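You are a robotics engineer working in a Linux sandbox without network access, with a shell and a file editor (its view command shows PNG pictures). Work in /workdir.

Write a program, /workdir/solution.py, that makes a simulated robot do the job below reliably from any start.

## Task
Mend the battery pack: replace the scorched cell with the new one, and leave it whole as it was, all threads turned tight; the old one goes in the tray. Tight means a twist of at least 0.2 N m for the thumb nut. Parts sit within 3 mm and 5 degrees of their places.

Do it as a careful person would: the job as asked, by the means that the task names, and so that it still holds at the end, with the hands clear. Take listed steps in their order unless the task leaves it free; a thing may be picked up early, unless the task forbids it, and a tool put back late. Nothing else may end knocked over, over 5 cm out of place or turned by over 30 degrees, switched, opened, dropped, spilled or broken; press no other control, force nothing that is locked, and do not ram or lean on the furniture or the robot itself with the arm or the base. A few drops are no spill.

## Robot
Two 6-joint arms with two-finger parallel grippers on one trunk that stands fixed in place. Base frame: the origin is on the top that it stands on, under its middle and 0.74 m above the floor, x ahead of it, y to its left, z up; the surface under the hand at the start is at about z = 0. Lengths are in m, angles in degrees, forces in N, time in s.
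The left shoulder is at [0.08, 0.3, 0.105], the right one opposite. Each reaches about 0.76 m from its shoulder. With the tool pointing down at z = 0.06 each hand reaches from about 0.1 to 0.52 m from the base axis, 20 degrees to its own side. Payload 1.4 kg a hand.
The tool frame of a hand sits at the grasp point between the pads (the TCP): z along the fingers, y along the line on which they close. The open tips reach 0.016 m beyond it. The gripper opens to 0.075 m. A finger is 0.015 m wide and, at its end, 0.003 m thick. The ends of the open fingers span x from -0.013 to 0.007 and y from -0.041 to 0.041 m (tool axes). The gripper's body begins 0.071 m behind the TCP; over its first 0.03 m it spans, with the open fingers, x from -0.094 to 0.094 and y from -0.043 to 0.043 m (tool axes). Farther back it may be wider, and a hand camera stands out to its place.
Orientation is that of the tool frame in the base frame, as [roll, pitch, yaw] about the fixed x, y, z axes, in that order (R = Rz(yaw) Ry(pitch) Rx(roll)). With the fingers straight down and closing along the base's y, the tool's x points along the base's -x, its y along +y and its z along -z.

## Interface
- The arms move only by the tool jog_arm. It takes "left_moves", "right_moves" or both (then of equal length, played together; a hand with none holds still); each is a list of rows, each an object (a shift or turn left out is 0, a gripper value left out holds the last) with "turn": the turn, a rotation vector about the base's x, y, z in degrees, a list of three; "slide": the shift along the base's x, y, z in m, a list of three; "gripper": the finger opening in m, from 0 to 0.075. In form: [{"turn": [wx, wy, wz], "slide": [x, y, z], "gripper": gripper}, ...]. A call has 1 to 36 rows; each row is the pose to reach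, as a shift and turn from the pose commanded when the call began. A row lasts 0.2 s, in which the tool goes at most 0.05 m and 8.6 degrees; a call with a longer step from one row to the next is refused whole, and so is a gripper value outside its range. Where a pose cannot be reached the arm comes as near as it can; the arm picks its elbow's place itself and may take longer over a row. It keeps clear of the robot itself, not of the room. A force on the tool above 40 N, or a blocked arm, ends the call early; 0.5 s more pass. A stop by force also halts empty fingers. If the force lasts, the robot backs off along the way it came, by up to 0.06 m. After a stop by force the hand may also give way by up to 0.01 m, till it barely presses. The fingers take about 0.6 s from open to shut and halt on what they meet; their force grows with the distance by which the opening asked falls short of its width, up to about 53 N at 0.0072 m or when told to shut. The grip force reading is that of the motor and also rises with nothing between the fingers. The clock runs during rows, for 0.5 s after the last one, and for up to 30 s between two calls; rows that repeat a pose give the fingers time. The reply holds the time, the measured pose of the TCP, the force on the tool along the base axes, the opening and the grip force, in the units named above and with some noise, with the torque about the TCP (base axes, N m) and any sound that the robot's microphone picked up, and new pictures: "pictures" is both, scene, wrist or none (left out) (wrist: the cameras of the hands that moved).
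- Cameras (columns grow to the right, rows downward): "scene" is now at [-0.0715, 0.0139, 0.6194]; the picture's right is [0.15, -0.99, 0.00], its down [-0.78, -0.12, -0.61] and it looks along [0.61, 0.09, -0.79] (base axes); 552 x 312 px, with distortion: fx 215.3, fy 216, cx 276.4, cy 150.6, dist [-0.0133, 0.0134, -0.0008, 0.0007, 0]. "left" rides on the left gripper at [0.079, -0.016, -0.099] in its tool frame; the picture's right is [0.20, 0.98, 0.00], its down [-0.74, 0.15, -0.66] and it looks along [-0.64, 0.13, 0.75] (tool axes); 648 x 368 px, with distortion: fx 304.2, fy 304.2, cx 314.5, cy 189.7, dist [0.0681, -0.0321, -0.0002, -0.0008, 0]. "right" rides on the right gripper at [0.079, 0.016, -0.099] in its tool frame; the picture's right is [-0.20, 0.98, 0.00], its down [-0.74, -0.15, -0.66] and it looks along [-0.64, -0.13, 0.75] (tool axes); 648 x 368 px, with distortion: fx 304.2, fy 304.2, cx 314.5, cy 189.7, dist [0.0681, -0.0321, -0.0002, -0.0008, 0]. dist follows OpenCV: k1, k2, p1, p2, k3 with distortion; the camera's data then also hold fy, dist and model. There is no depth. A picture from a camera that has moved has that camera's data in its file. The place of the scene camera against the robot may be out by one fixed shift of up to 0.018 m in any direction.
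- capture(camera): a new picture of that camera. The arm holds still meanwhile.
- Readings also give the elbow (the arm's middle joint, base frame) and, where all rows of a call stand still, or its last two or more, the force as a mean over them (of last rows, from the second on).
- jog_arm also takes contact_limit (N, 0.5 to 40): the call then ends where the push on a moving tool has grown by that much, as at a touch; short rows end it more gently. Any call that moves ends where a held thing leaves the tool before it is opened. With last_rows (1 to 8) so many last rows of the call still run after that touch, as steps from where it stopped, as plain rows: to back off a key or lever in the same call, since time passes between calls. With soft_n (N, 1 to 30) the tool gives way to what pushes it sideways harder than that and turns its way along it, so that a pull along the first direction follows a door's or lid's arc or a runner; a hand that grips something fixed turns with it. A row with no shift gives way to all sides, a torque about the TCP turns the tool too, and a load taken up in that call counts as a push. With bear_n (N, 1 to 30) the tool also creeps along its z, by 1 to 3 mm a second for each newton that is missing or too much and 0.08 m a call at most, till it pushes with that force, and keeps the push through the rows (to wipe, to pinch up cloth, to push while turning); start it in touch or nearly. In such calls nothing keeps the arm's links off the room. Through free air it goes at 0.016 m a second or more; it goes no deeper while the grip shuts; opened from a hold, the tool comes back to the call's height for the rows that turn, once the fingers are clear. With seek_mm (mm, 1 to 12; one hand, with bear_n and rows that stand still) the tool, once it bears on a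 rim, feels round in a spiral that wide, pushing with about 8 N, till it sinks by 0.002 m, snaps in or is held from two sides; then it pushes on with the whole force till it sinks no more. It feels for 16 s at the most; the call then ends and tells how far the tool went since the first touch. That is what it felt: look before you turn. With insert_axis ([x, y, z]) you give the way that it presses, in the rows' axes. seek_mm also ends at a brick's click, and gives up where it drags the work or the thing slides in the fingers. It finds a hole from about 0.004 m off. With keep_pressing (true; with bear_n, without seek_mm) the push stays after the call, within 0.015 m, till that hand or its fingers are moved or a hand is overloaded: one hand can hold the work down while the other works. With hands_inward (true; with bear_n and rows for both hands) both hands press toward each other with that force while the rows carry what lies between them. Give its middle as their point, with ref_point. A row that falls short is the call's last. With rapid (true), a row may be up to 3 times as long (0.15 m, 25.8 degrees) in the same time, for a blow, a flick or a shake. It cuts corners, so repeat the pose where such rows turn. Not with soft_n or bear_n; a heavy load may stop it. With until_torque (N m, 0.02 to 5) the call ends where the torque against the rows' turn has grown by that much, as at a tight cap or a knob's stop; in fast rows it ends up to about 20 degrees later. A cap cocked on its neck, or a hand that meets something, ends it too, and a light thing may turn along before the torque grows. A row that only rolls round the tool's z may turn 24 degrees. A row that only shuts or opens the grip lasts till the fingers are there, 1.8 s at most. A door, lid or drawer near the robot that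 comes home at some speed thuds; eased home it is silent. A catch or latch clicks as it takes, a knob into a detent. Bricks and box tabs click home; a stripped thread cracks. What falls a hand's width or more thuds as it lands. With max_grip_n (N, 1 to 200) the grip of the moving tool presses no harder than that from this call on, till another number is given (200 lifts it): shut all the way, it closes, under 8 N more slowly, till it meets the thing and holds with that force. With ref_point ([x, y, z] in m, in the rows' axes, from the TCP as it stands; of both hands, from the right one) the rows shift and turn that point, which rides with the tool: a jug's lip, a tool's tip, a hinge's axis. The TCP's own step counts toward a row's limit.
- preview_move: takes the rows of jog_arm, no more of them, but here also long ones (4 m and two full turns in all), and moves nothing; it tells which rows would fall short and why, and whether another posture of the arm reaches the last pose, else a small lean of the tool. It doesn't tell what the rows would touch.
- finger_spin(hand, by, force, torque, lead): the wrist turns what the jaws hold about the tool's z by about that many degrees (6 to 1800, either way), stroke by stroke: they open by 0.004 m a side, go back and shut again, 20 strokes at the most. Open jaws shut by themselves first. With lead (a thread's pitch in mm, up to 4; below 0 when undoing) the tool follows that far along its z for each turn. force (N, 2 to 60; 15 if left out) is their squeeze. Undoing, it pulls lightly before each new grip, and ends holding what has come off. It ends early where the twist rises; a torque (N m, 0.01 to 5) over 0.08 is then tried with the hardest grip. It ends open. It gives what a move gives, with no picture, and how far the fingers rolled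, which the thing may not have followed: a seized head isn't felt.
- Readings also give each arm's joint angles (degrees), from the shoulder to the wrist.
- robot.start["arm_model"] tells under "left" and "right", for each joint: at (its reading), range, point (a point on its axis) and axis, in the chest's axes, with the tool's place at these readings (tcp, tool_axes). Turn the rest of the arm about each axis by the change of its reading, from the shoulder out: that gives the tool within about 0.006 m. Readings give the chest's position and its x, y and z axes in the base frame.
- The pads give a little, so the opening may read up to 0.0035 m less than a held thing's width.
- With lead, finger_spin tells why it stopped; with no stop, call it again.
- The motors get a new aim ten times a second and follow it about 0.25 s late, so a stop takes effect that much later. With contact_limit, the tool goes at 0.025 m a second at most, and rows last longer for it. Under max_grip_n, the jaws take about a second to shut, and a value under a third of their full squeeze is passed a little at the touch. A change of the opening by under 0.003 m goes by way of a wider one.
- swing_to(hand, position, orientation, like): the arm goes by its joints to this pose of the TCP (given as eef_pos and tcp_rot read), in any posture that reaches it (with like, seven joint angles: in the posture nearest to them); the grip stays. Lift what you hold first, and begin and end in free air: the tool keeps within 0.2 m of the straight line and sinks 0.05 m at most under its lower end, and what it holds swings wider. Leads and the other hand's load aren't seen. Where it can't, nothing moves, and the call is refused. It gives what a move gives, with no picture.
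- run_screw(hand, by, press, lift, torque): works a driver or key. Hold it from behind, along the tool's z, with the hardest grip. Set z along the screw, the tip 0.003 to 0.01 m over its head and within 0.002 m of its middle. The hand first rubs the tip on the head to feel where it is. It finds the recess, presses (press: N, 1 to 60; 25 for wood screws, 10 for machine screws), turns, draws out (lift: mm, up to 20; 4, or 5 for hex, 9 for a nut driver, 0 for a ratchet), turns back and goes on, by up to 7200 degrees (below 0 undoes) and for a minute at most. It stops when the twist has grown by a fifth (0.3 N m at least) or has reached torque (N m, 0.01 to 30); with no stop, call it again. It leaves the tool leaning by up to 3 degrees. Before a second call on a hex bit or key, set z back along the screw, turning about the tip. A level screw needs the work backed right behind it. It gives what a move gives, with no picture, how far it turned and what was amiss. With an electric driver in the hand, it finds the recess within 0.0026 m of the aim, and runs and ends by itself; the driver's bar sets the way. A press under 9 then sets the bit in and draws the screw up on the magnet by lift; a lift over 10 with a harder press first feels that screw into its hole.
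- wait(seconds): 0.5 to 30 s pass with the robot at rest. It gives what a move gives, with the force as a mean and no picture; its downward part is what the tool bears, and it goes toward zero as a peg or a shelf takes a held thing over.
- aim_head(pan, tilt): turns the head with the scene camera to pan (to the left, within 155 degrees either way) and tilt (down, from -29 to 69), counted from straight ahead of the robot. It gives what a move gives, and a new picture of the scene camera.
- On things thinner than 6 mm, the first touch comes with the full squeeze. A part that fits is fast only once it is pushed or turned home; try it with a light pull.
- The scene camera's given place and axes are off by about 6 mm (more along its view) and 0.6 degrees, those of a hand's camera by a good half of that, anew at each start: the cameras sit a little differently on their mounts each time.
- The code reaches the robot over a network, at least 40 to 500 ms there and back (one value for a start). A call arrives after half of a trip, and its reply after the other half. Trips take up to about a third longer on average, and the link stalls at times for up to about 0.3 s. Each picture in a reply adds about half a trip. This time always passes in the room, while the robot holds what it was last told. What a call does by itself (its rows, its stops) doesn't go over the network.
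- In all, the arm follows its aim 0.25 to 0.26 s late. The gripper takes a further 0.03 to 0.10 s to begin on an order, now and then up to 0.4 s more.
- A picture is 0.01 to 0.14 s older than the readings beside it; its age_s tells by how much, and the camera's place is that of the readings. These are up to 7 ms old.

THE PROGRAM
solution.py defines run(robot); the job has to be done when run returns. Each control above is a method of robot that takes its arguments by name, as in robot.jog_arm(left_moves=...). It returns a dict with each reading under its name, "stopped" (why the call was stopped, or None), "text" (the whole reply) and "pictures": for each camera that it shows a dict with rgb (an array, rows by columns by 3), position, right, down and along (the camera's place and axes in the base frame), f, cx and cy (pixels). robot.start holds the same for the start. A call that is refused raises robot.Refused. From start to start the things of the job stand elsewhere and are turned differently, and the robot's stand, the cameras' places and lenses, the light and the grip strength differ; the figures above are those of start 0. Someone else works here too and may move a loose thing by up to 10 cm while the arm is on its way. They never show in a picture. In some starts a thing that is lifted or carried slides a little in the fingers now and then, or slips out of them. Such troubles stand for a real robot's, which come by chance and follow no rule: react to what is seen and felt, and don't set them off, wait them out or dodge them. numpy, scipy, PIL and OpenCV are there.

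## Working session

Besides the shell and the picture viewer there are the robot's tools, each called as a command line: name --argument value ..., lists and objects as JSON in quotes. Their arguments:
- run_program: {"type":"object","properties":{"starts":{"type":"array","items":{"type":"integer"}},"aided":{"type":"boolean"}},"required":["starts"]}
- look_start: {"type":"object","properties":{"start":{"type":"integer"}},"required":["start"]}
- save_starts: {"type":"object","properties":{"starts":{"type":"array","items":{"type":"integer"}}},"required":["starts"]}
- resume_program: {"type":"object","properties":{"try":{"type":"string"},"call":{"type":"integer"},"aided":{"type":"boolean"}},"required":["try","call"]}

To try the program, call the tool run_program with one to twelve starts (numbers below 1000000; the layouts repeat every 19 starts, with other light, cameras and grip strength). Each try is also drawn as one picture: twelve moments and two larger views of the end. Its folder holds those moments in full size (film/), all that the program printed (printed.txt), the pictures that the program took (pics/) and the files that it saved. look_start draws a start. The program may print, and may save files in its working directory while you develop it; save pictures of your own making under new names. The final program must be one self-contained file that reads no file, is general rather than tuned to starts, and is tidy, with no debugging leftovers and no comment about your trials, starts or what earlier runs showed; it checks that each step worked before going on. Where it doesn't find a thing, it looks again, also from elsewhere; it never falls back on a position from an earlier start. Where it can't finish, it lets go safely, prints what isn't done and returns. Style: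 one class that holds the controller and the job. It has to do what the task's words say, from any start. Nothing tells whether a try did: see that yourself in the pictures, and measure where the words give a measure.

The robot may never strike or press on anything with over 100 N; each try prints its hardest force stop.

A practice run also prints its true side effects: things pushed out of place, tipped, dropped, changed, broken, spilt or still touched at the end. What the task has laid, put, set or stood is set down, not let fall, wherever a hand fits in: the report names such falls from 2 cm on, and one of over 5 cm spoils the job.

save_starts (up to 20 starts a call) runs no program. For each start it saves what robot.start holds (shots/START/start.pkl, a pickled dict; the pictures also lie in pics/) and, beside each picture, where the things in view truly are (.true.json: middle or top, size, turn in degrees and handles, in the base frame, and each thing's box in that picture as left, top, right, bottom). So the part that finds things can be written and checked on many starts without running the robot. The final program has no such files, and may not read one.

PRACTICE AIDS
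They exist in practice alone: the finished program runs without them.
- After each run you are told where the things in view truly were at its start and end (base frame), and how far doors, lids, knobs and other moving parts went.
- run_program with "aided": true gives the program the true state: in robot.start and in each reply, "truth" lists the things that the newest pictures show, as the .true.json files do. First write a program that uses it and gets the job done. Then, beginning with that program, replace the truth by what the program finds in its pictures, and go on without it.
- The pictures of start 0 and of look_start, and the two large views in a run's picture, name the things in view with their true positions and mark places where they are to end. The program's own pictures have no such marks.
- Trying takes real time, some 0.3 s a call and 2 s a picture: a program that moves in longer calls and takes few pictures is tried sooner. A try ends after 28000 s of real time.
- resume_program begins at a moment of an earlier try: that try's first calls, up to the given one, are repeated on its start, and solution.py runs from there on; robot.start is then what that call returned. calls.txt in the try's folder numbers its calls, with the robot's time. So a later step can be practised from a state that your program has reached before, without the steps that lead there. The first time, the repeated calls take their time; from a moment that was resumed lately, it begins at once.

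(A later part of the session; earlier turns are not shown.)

View /workdir/runs/052_start104/film.png

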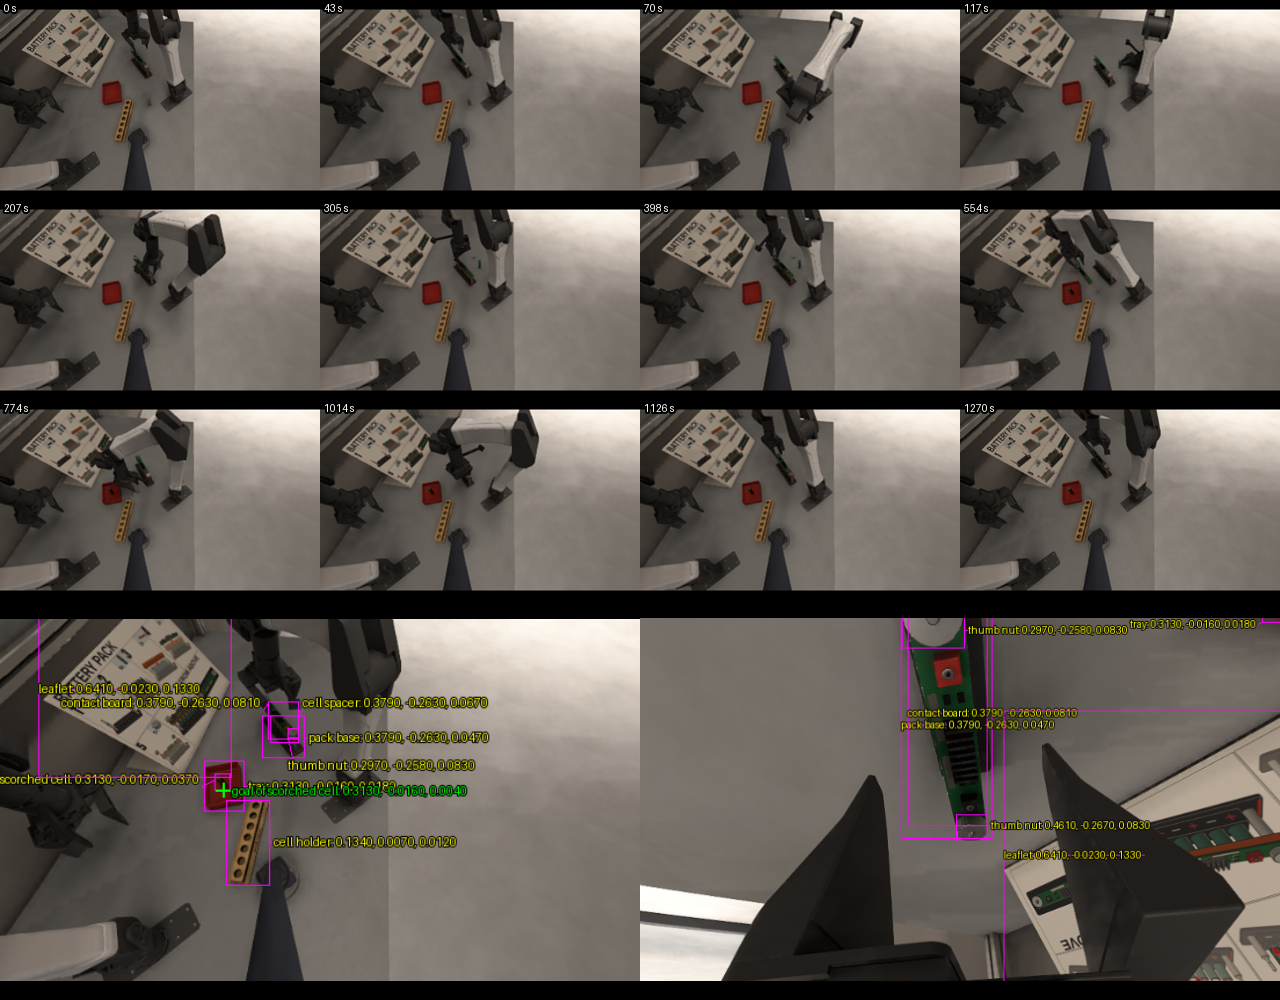

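View /workdir/runs/052_start91/film.png

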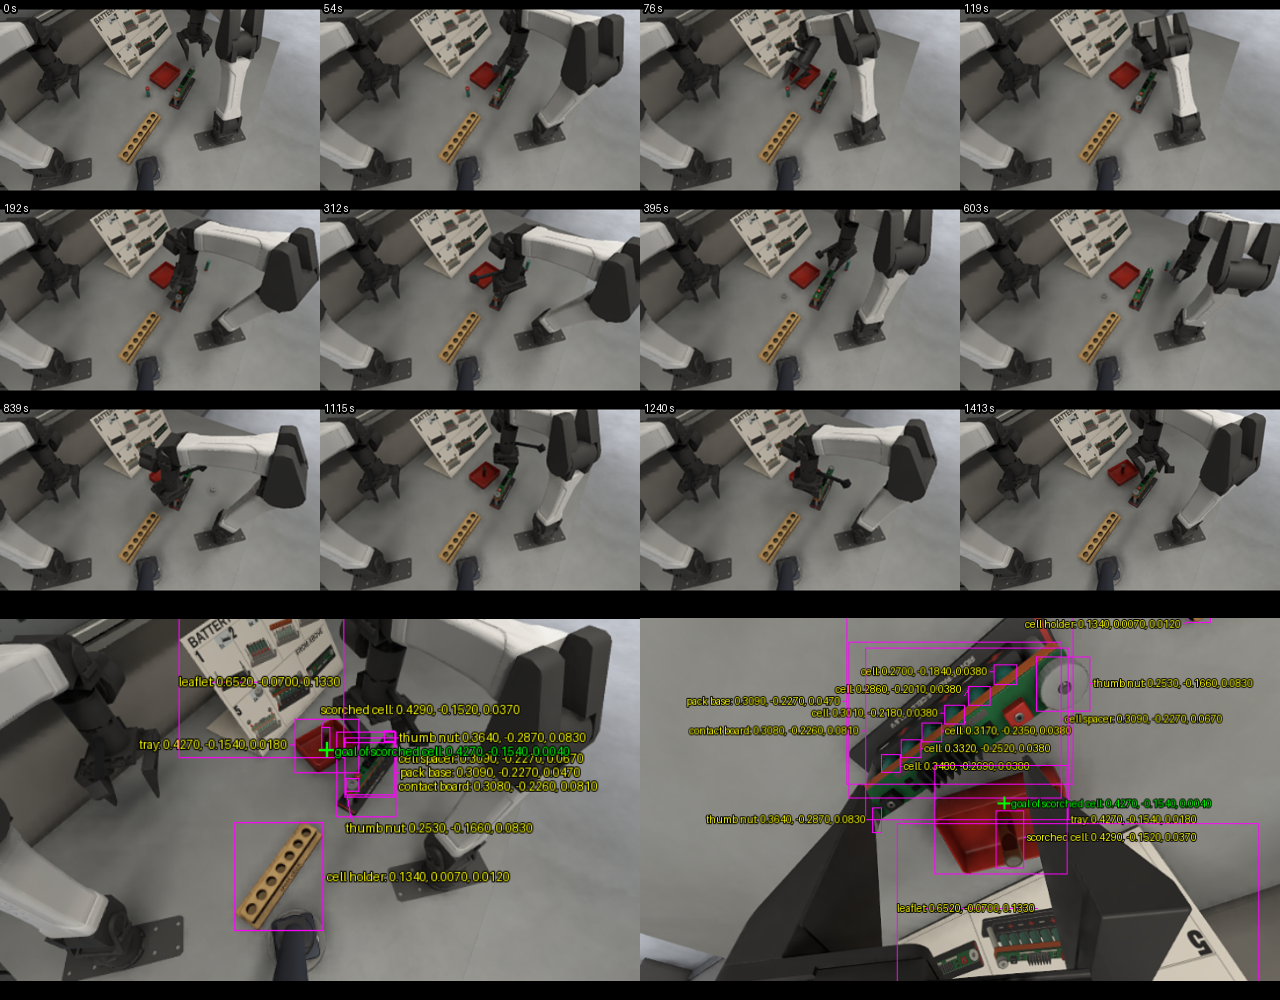

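```bash
cd /workdir; cmp solution.py tmp/final_052.py && echo same; grep -nEi 'open\(|pickle|truth|imwrite|\.save|start [0-9]|trial|debug|TODO|SABOT|import ' solution.py | cut -c1-140; grep -n '^class \|print(' solution.py | cut -c1-150; grep -n '#' solution.py | grep -v -- '-----' | cut -c1-150; ls runs/052_start104 runs/052_start104/pics | head -30; ls runs/052_start104/pics/*.png | wc -l; cat tmp/gp.py
```

```text
same
6:from types import SimpleNamespace as Record
8:import cv2
9:import numpy as np
10:from scipy import ndimage
11:from scipy.linalg import block_diag
12:from scipy.spatial.transform import Rotation
646:class PackMender:
1781:                print(f"Trying again: {trouble}")
1789:            print(f"The hand can't get clear: {trouble}")
1815:                print(f"Stopped, as {trouble}. Not done: {', '.join(step[0] for step in steps[number:])}.")
1817:        print("The pack is mended.")
161:# Per paint: log brightness, log red/green and log blue/green, all against the grey bench.
232:# The pack's frame: origin on the bench under its middle, x from the red end on. Sizes in mm.
238:# The loose parts; the first solid of each is the one that the fingers close on.
275:# Turning a nut, in degrees: its whole thread, the wrist's roll to each side, and the turn of one full stroke.
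279:# Bracing the pack through a nut at its +x end: the force in N, and the hand's tilt with its moment in N m.
282:# Per kind of loose thing: the paint to seek it by, and the ways it can rest.
288:# A finger's outline in the tool's frame, y counted outward from its pad, and the hand's bulk.
runs/052_start104:
calls.txt
film
film.png
pics
printed.txt
solution.py

runs/052_start104/pics:
000_left.json
000_left.png
000_right.json
000_right.png
000_scene.json
000_scene.png
001_scene.json
001_scene.png
002_right.json
002_right.png
005_right.json
005_right.png
006_scene.json
006_scene.png
009_right.json
009_right.png
012_right.json
012_right.png
015_right.json
015_right.png
028_right.json
120
import sys,cv2,numpy as np,glob
run=sys.argv[1]; ims=[]
for n in sys.argv[2:]:
    f=glob.glob(f'/workdir/runs/{run}/pics/{int(n):03d}_*.png')[0]; im=cv2.imread(f)[::-1,::-1].copy(); im=cv2.resize(im,(540,307)); cv2.putText(im,n,(5,22),0,0.8,(0,255,255),2); ims.append(im)
while len(ims)%3: ims.append(ims[0]*0)
cv2.imwrite('/workdir/tmp/m.png',np.vstack([np.hstack(ims[i:i+3]) for i in range(0,len(ims),3)]))
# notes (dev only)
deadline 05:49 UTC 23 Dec
```

```bash
cd /workdir; L=$(awk '$2>500 && $2<700 && $4=="capture"{print $1}' runs/052_start104/calls.txt); echo $L; python3 tmp/gp.py 052_start104 $(echo $L | tr ' ' '\n' | tail -15); for s in 82 83 86 88 90 91 98 103 104 106; do echo $s $(wc -l < runs/052_start$s/printed.txt); done
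```

```text
158 164 166 171 173 183 185 190 192 202 204 209 216 220 227 229 235 238 241
82 1
83 1
86 1
88 1
90 1
91 1
98 1
103 1
104 2
106 1Traceback (most recent call last):
  File "/workdir/tmp/gp.py", line 4, in <module>
    f=glob.glob(f'/workdir/runs/{run}/pics/{int(n):03d}_*.png')[0]; im=cv2.imread(f)[::-1,::-1].copy(); im=cv2.resize(im,(540,307)); cv2.putText(im,n,(5,22),0,0.8,(0,255,255),2); ims.append(im)
      ~~~~~~~~~~~~~~~~~~~~~~~~~~~~~~~~~~~~~~~~~~~~~~~~~~~~~~~~~^^^
IndexError: list index out of range
```

View /workdir/tmp/m.png

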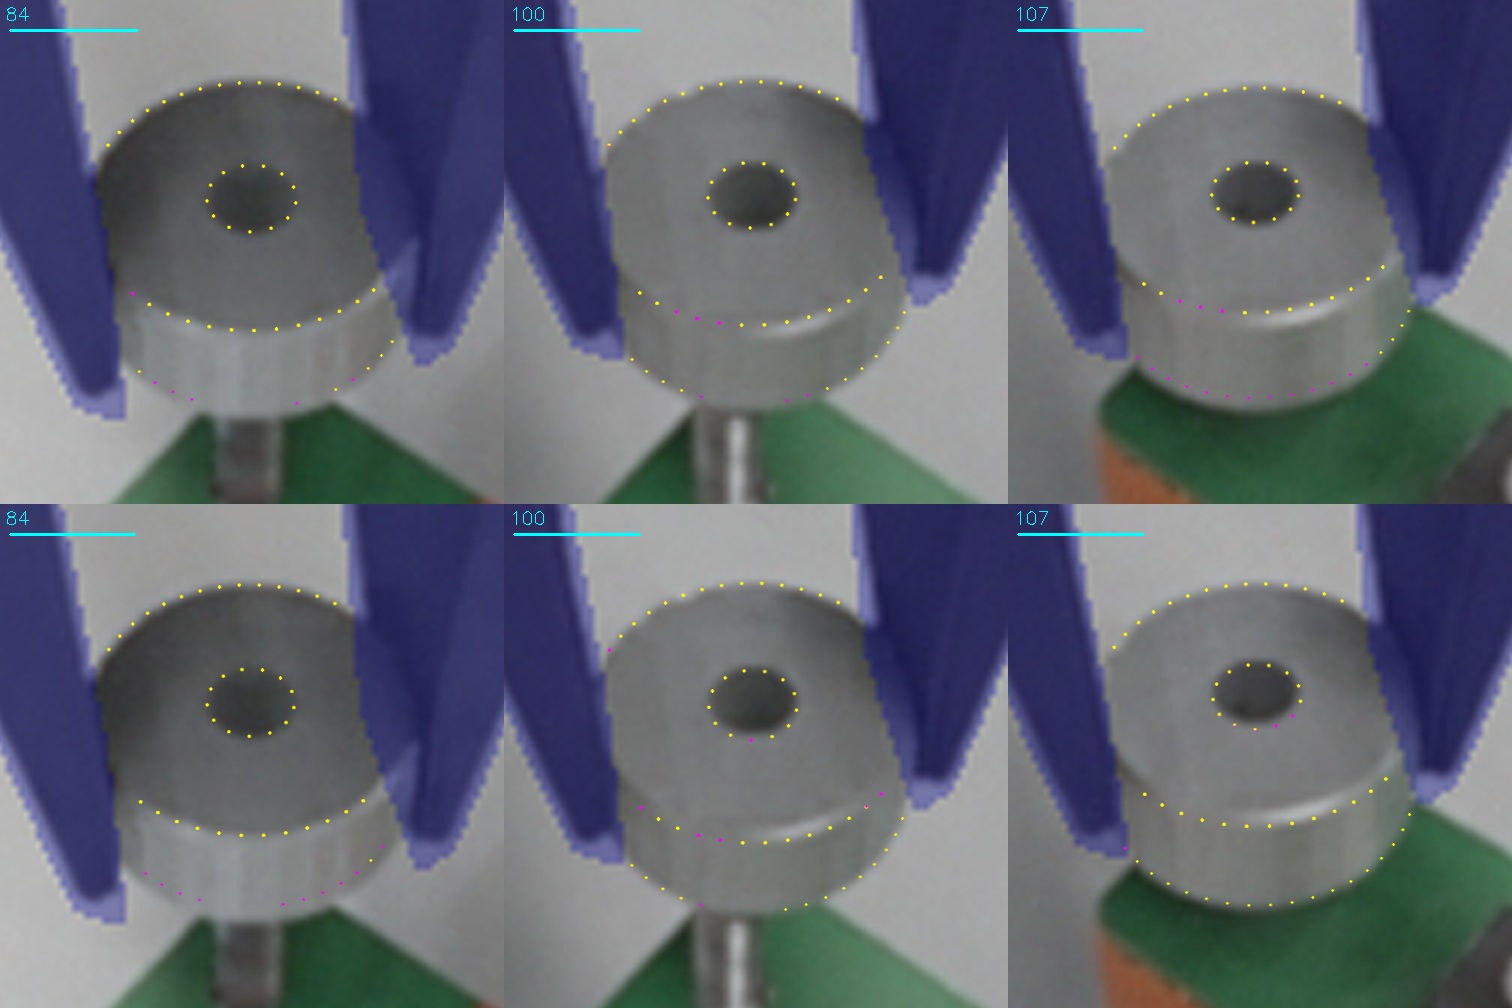

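```bash
cd /workdir; L=$(ls runs/052_start104/pics/*_right.png | sed 's/.*\/0*\([0-9][0-9]*\)_.*/\1/' | awk '$1>=180 && $1<=245'); echo $L; python3 tmp/gp.py 052_start104 $(echo $L | tr ' ' '\n' | head -12)
```

```text
180 182 190 192 198 200 206 208 219 221 226 228 239 241
```

View /workdir/tmp/m.png

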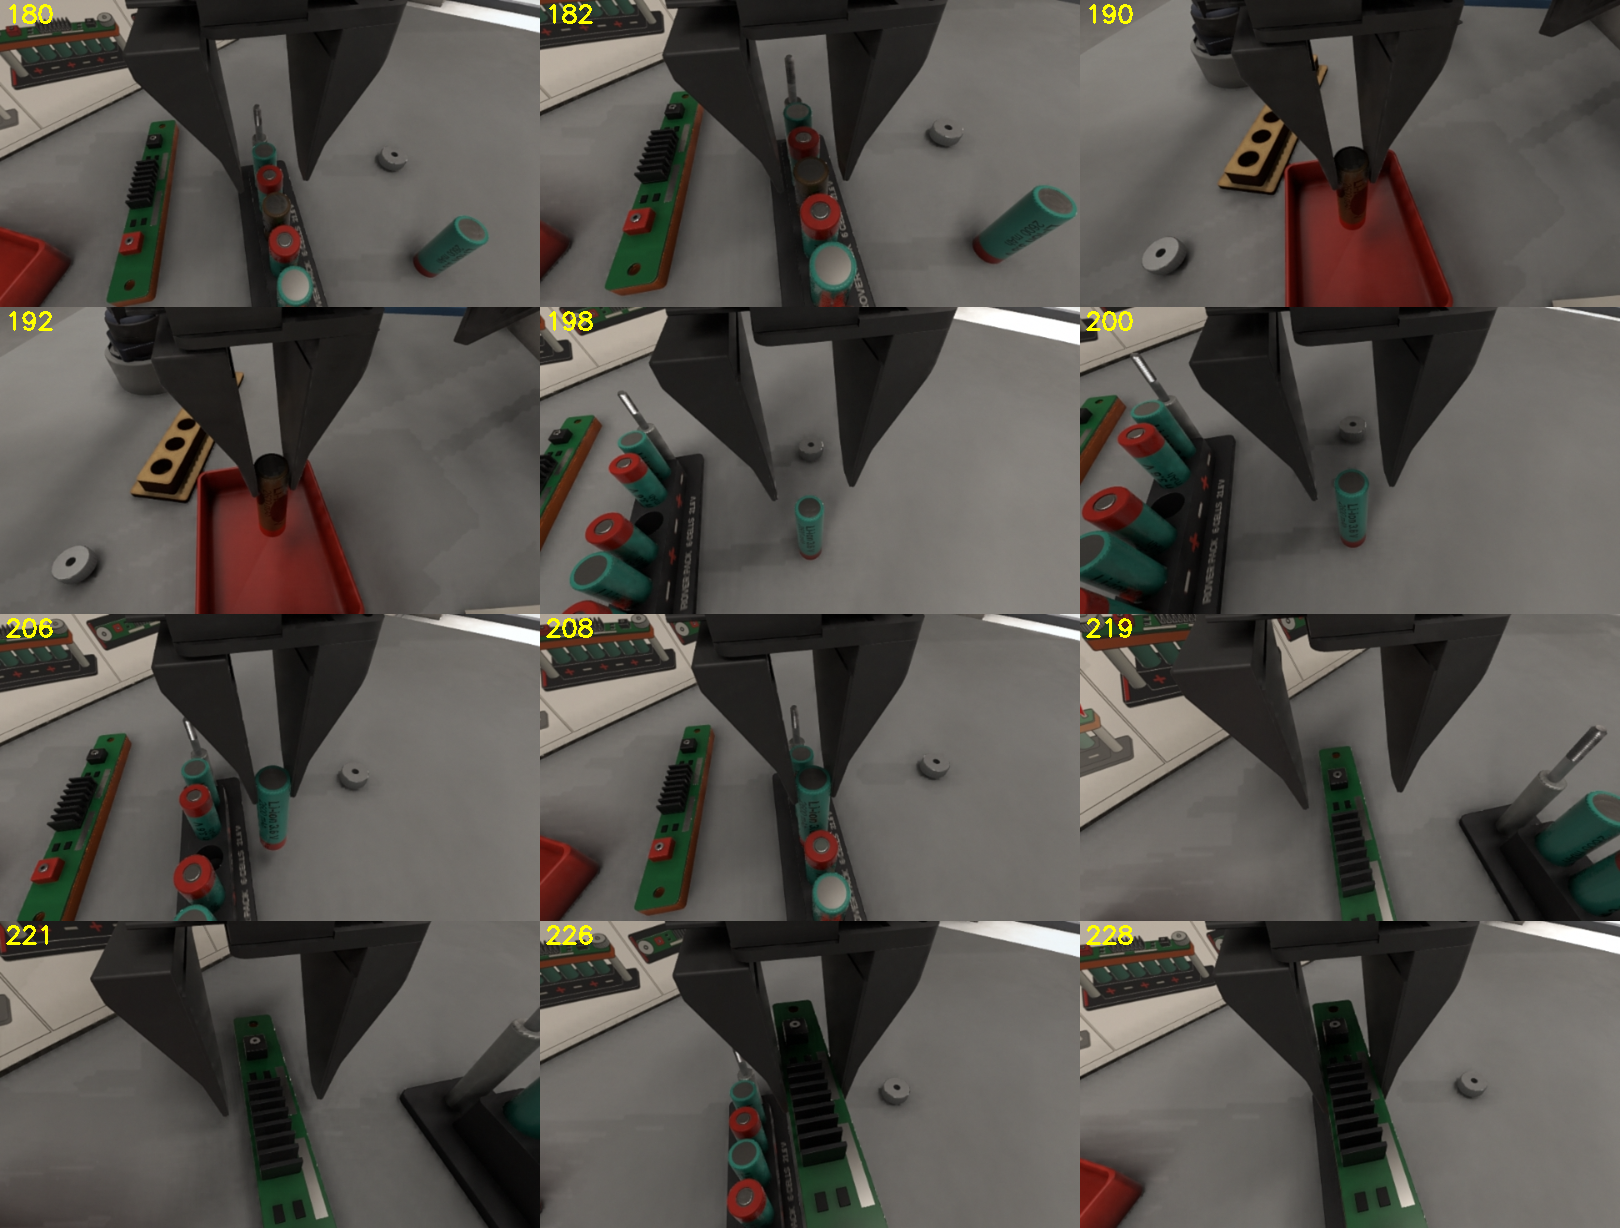

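```bash
cd /workdir; cat > tmp/pol.py <<'E'
import cv2,glob,numpy as np
ims=[]
for s in (82,83,86,88,90,91,98,103,106):
    fs=[f for f in sorted(glob.glob(f'runs/052_start{s}/pics/*.png')) if 'scene' not in f and 170<int(f.split('/')[-1][:3])<300]
    rec=[]
    for f in fs:
        im=cv2.imread(f)[::-1,::-1]; h=cv2.cvtColor(im.copy(),cv2.COLOR_BGR2HSV).astype(int)
        green=((h[...,0]>50)&(h[...,0]<78)&(h[...,1]>100))[130:,270:420].sum()
        teal=((h[...,0]>80)&(h[...,0]<98)&(h[...,1]>100))[150:,180:500].sum()
        red=(((h[...,0]<6)|(h[...,0]>172))&(h[...,1]>140))[150:,180:500].sum()
        rec.append((f,green,min(teal,red),teal))
    c=[r for r in rec if r[1]>5000 and r[2]>500 and r[3]>1200] or sorted(rec,key=lambda r:-min(r[1]/5,r[2]))[:1]
    half=[r for r in c if int(r[0].split('/')[-1][:3])>200] or c
    f=half[0][0]; print(s,[r[0].split('/')[-1][:3] for r in c])
    im=cv2.resize(cv2.imread(f)[::-1,::-1].copy(),(540,307)); cv2.putText(im,f'{s} {f.split("/")[-1][:3]}',(5,22),0,0.8,(0,255,255),2); ims.append(im)
cv2.imwrite('tmp/m.png',np.vstack([np.hstack(ims[i:i+3]) for i in range(0,9,3)]))
E
python3 tmp/pol.py
```

```text
82 ['236']
83 ['233']
86 ['218']
88 ['248']
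90 ['229']
91 ['250']
98 ['235']
103 ['228']
106 ['234']
```

View /workdir/tmp/m.png

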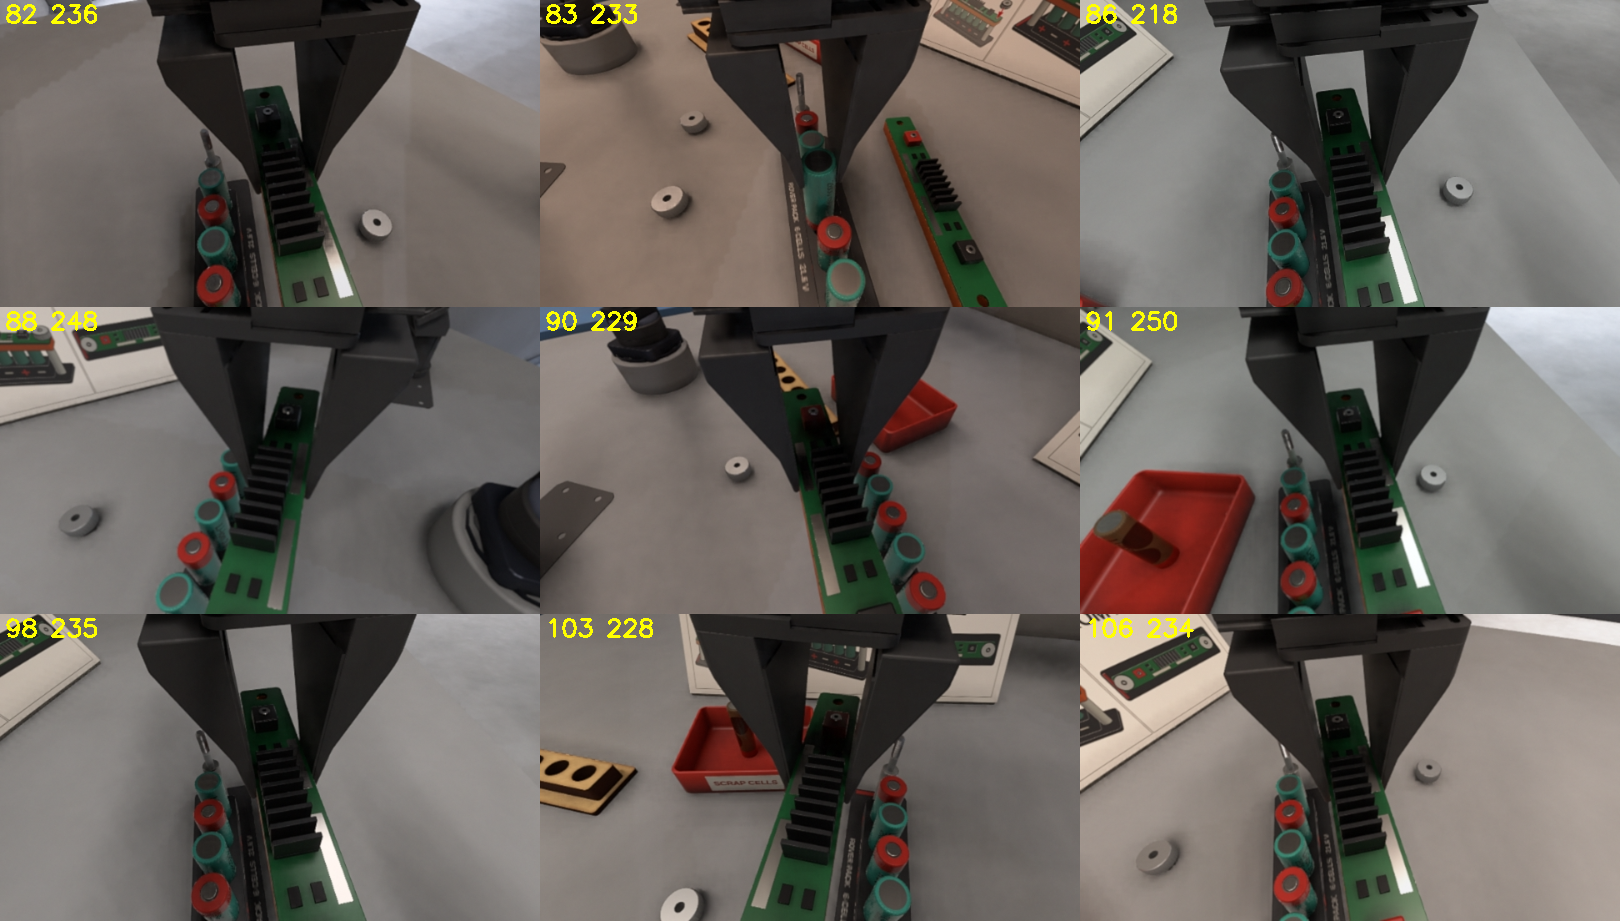

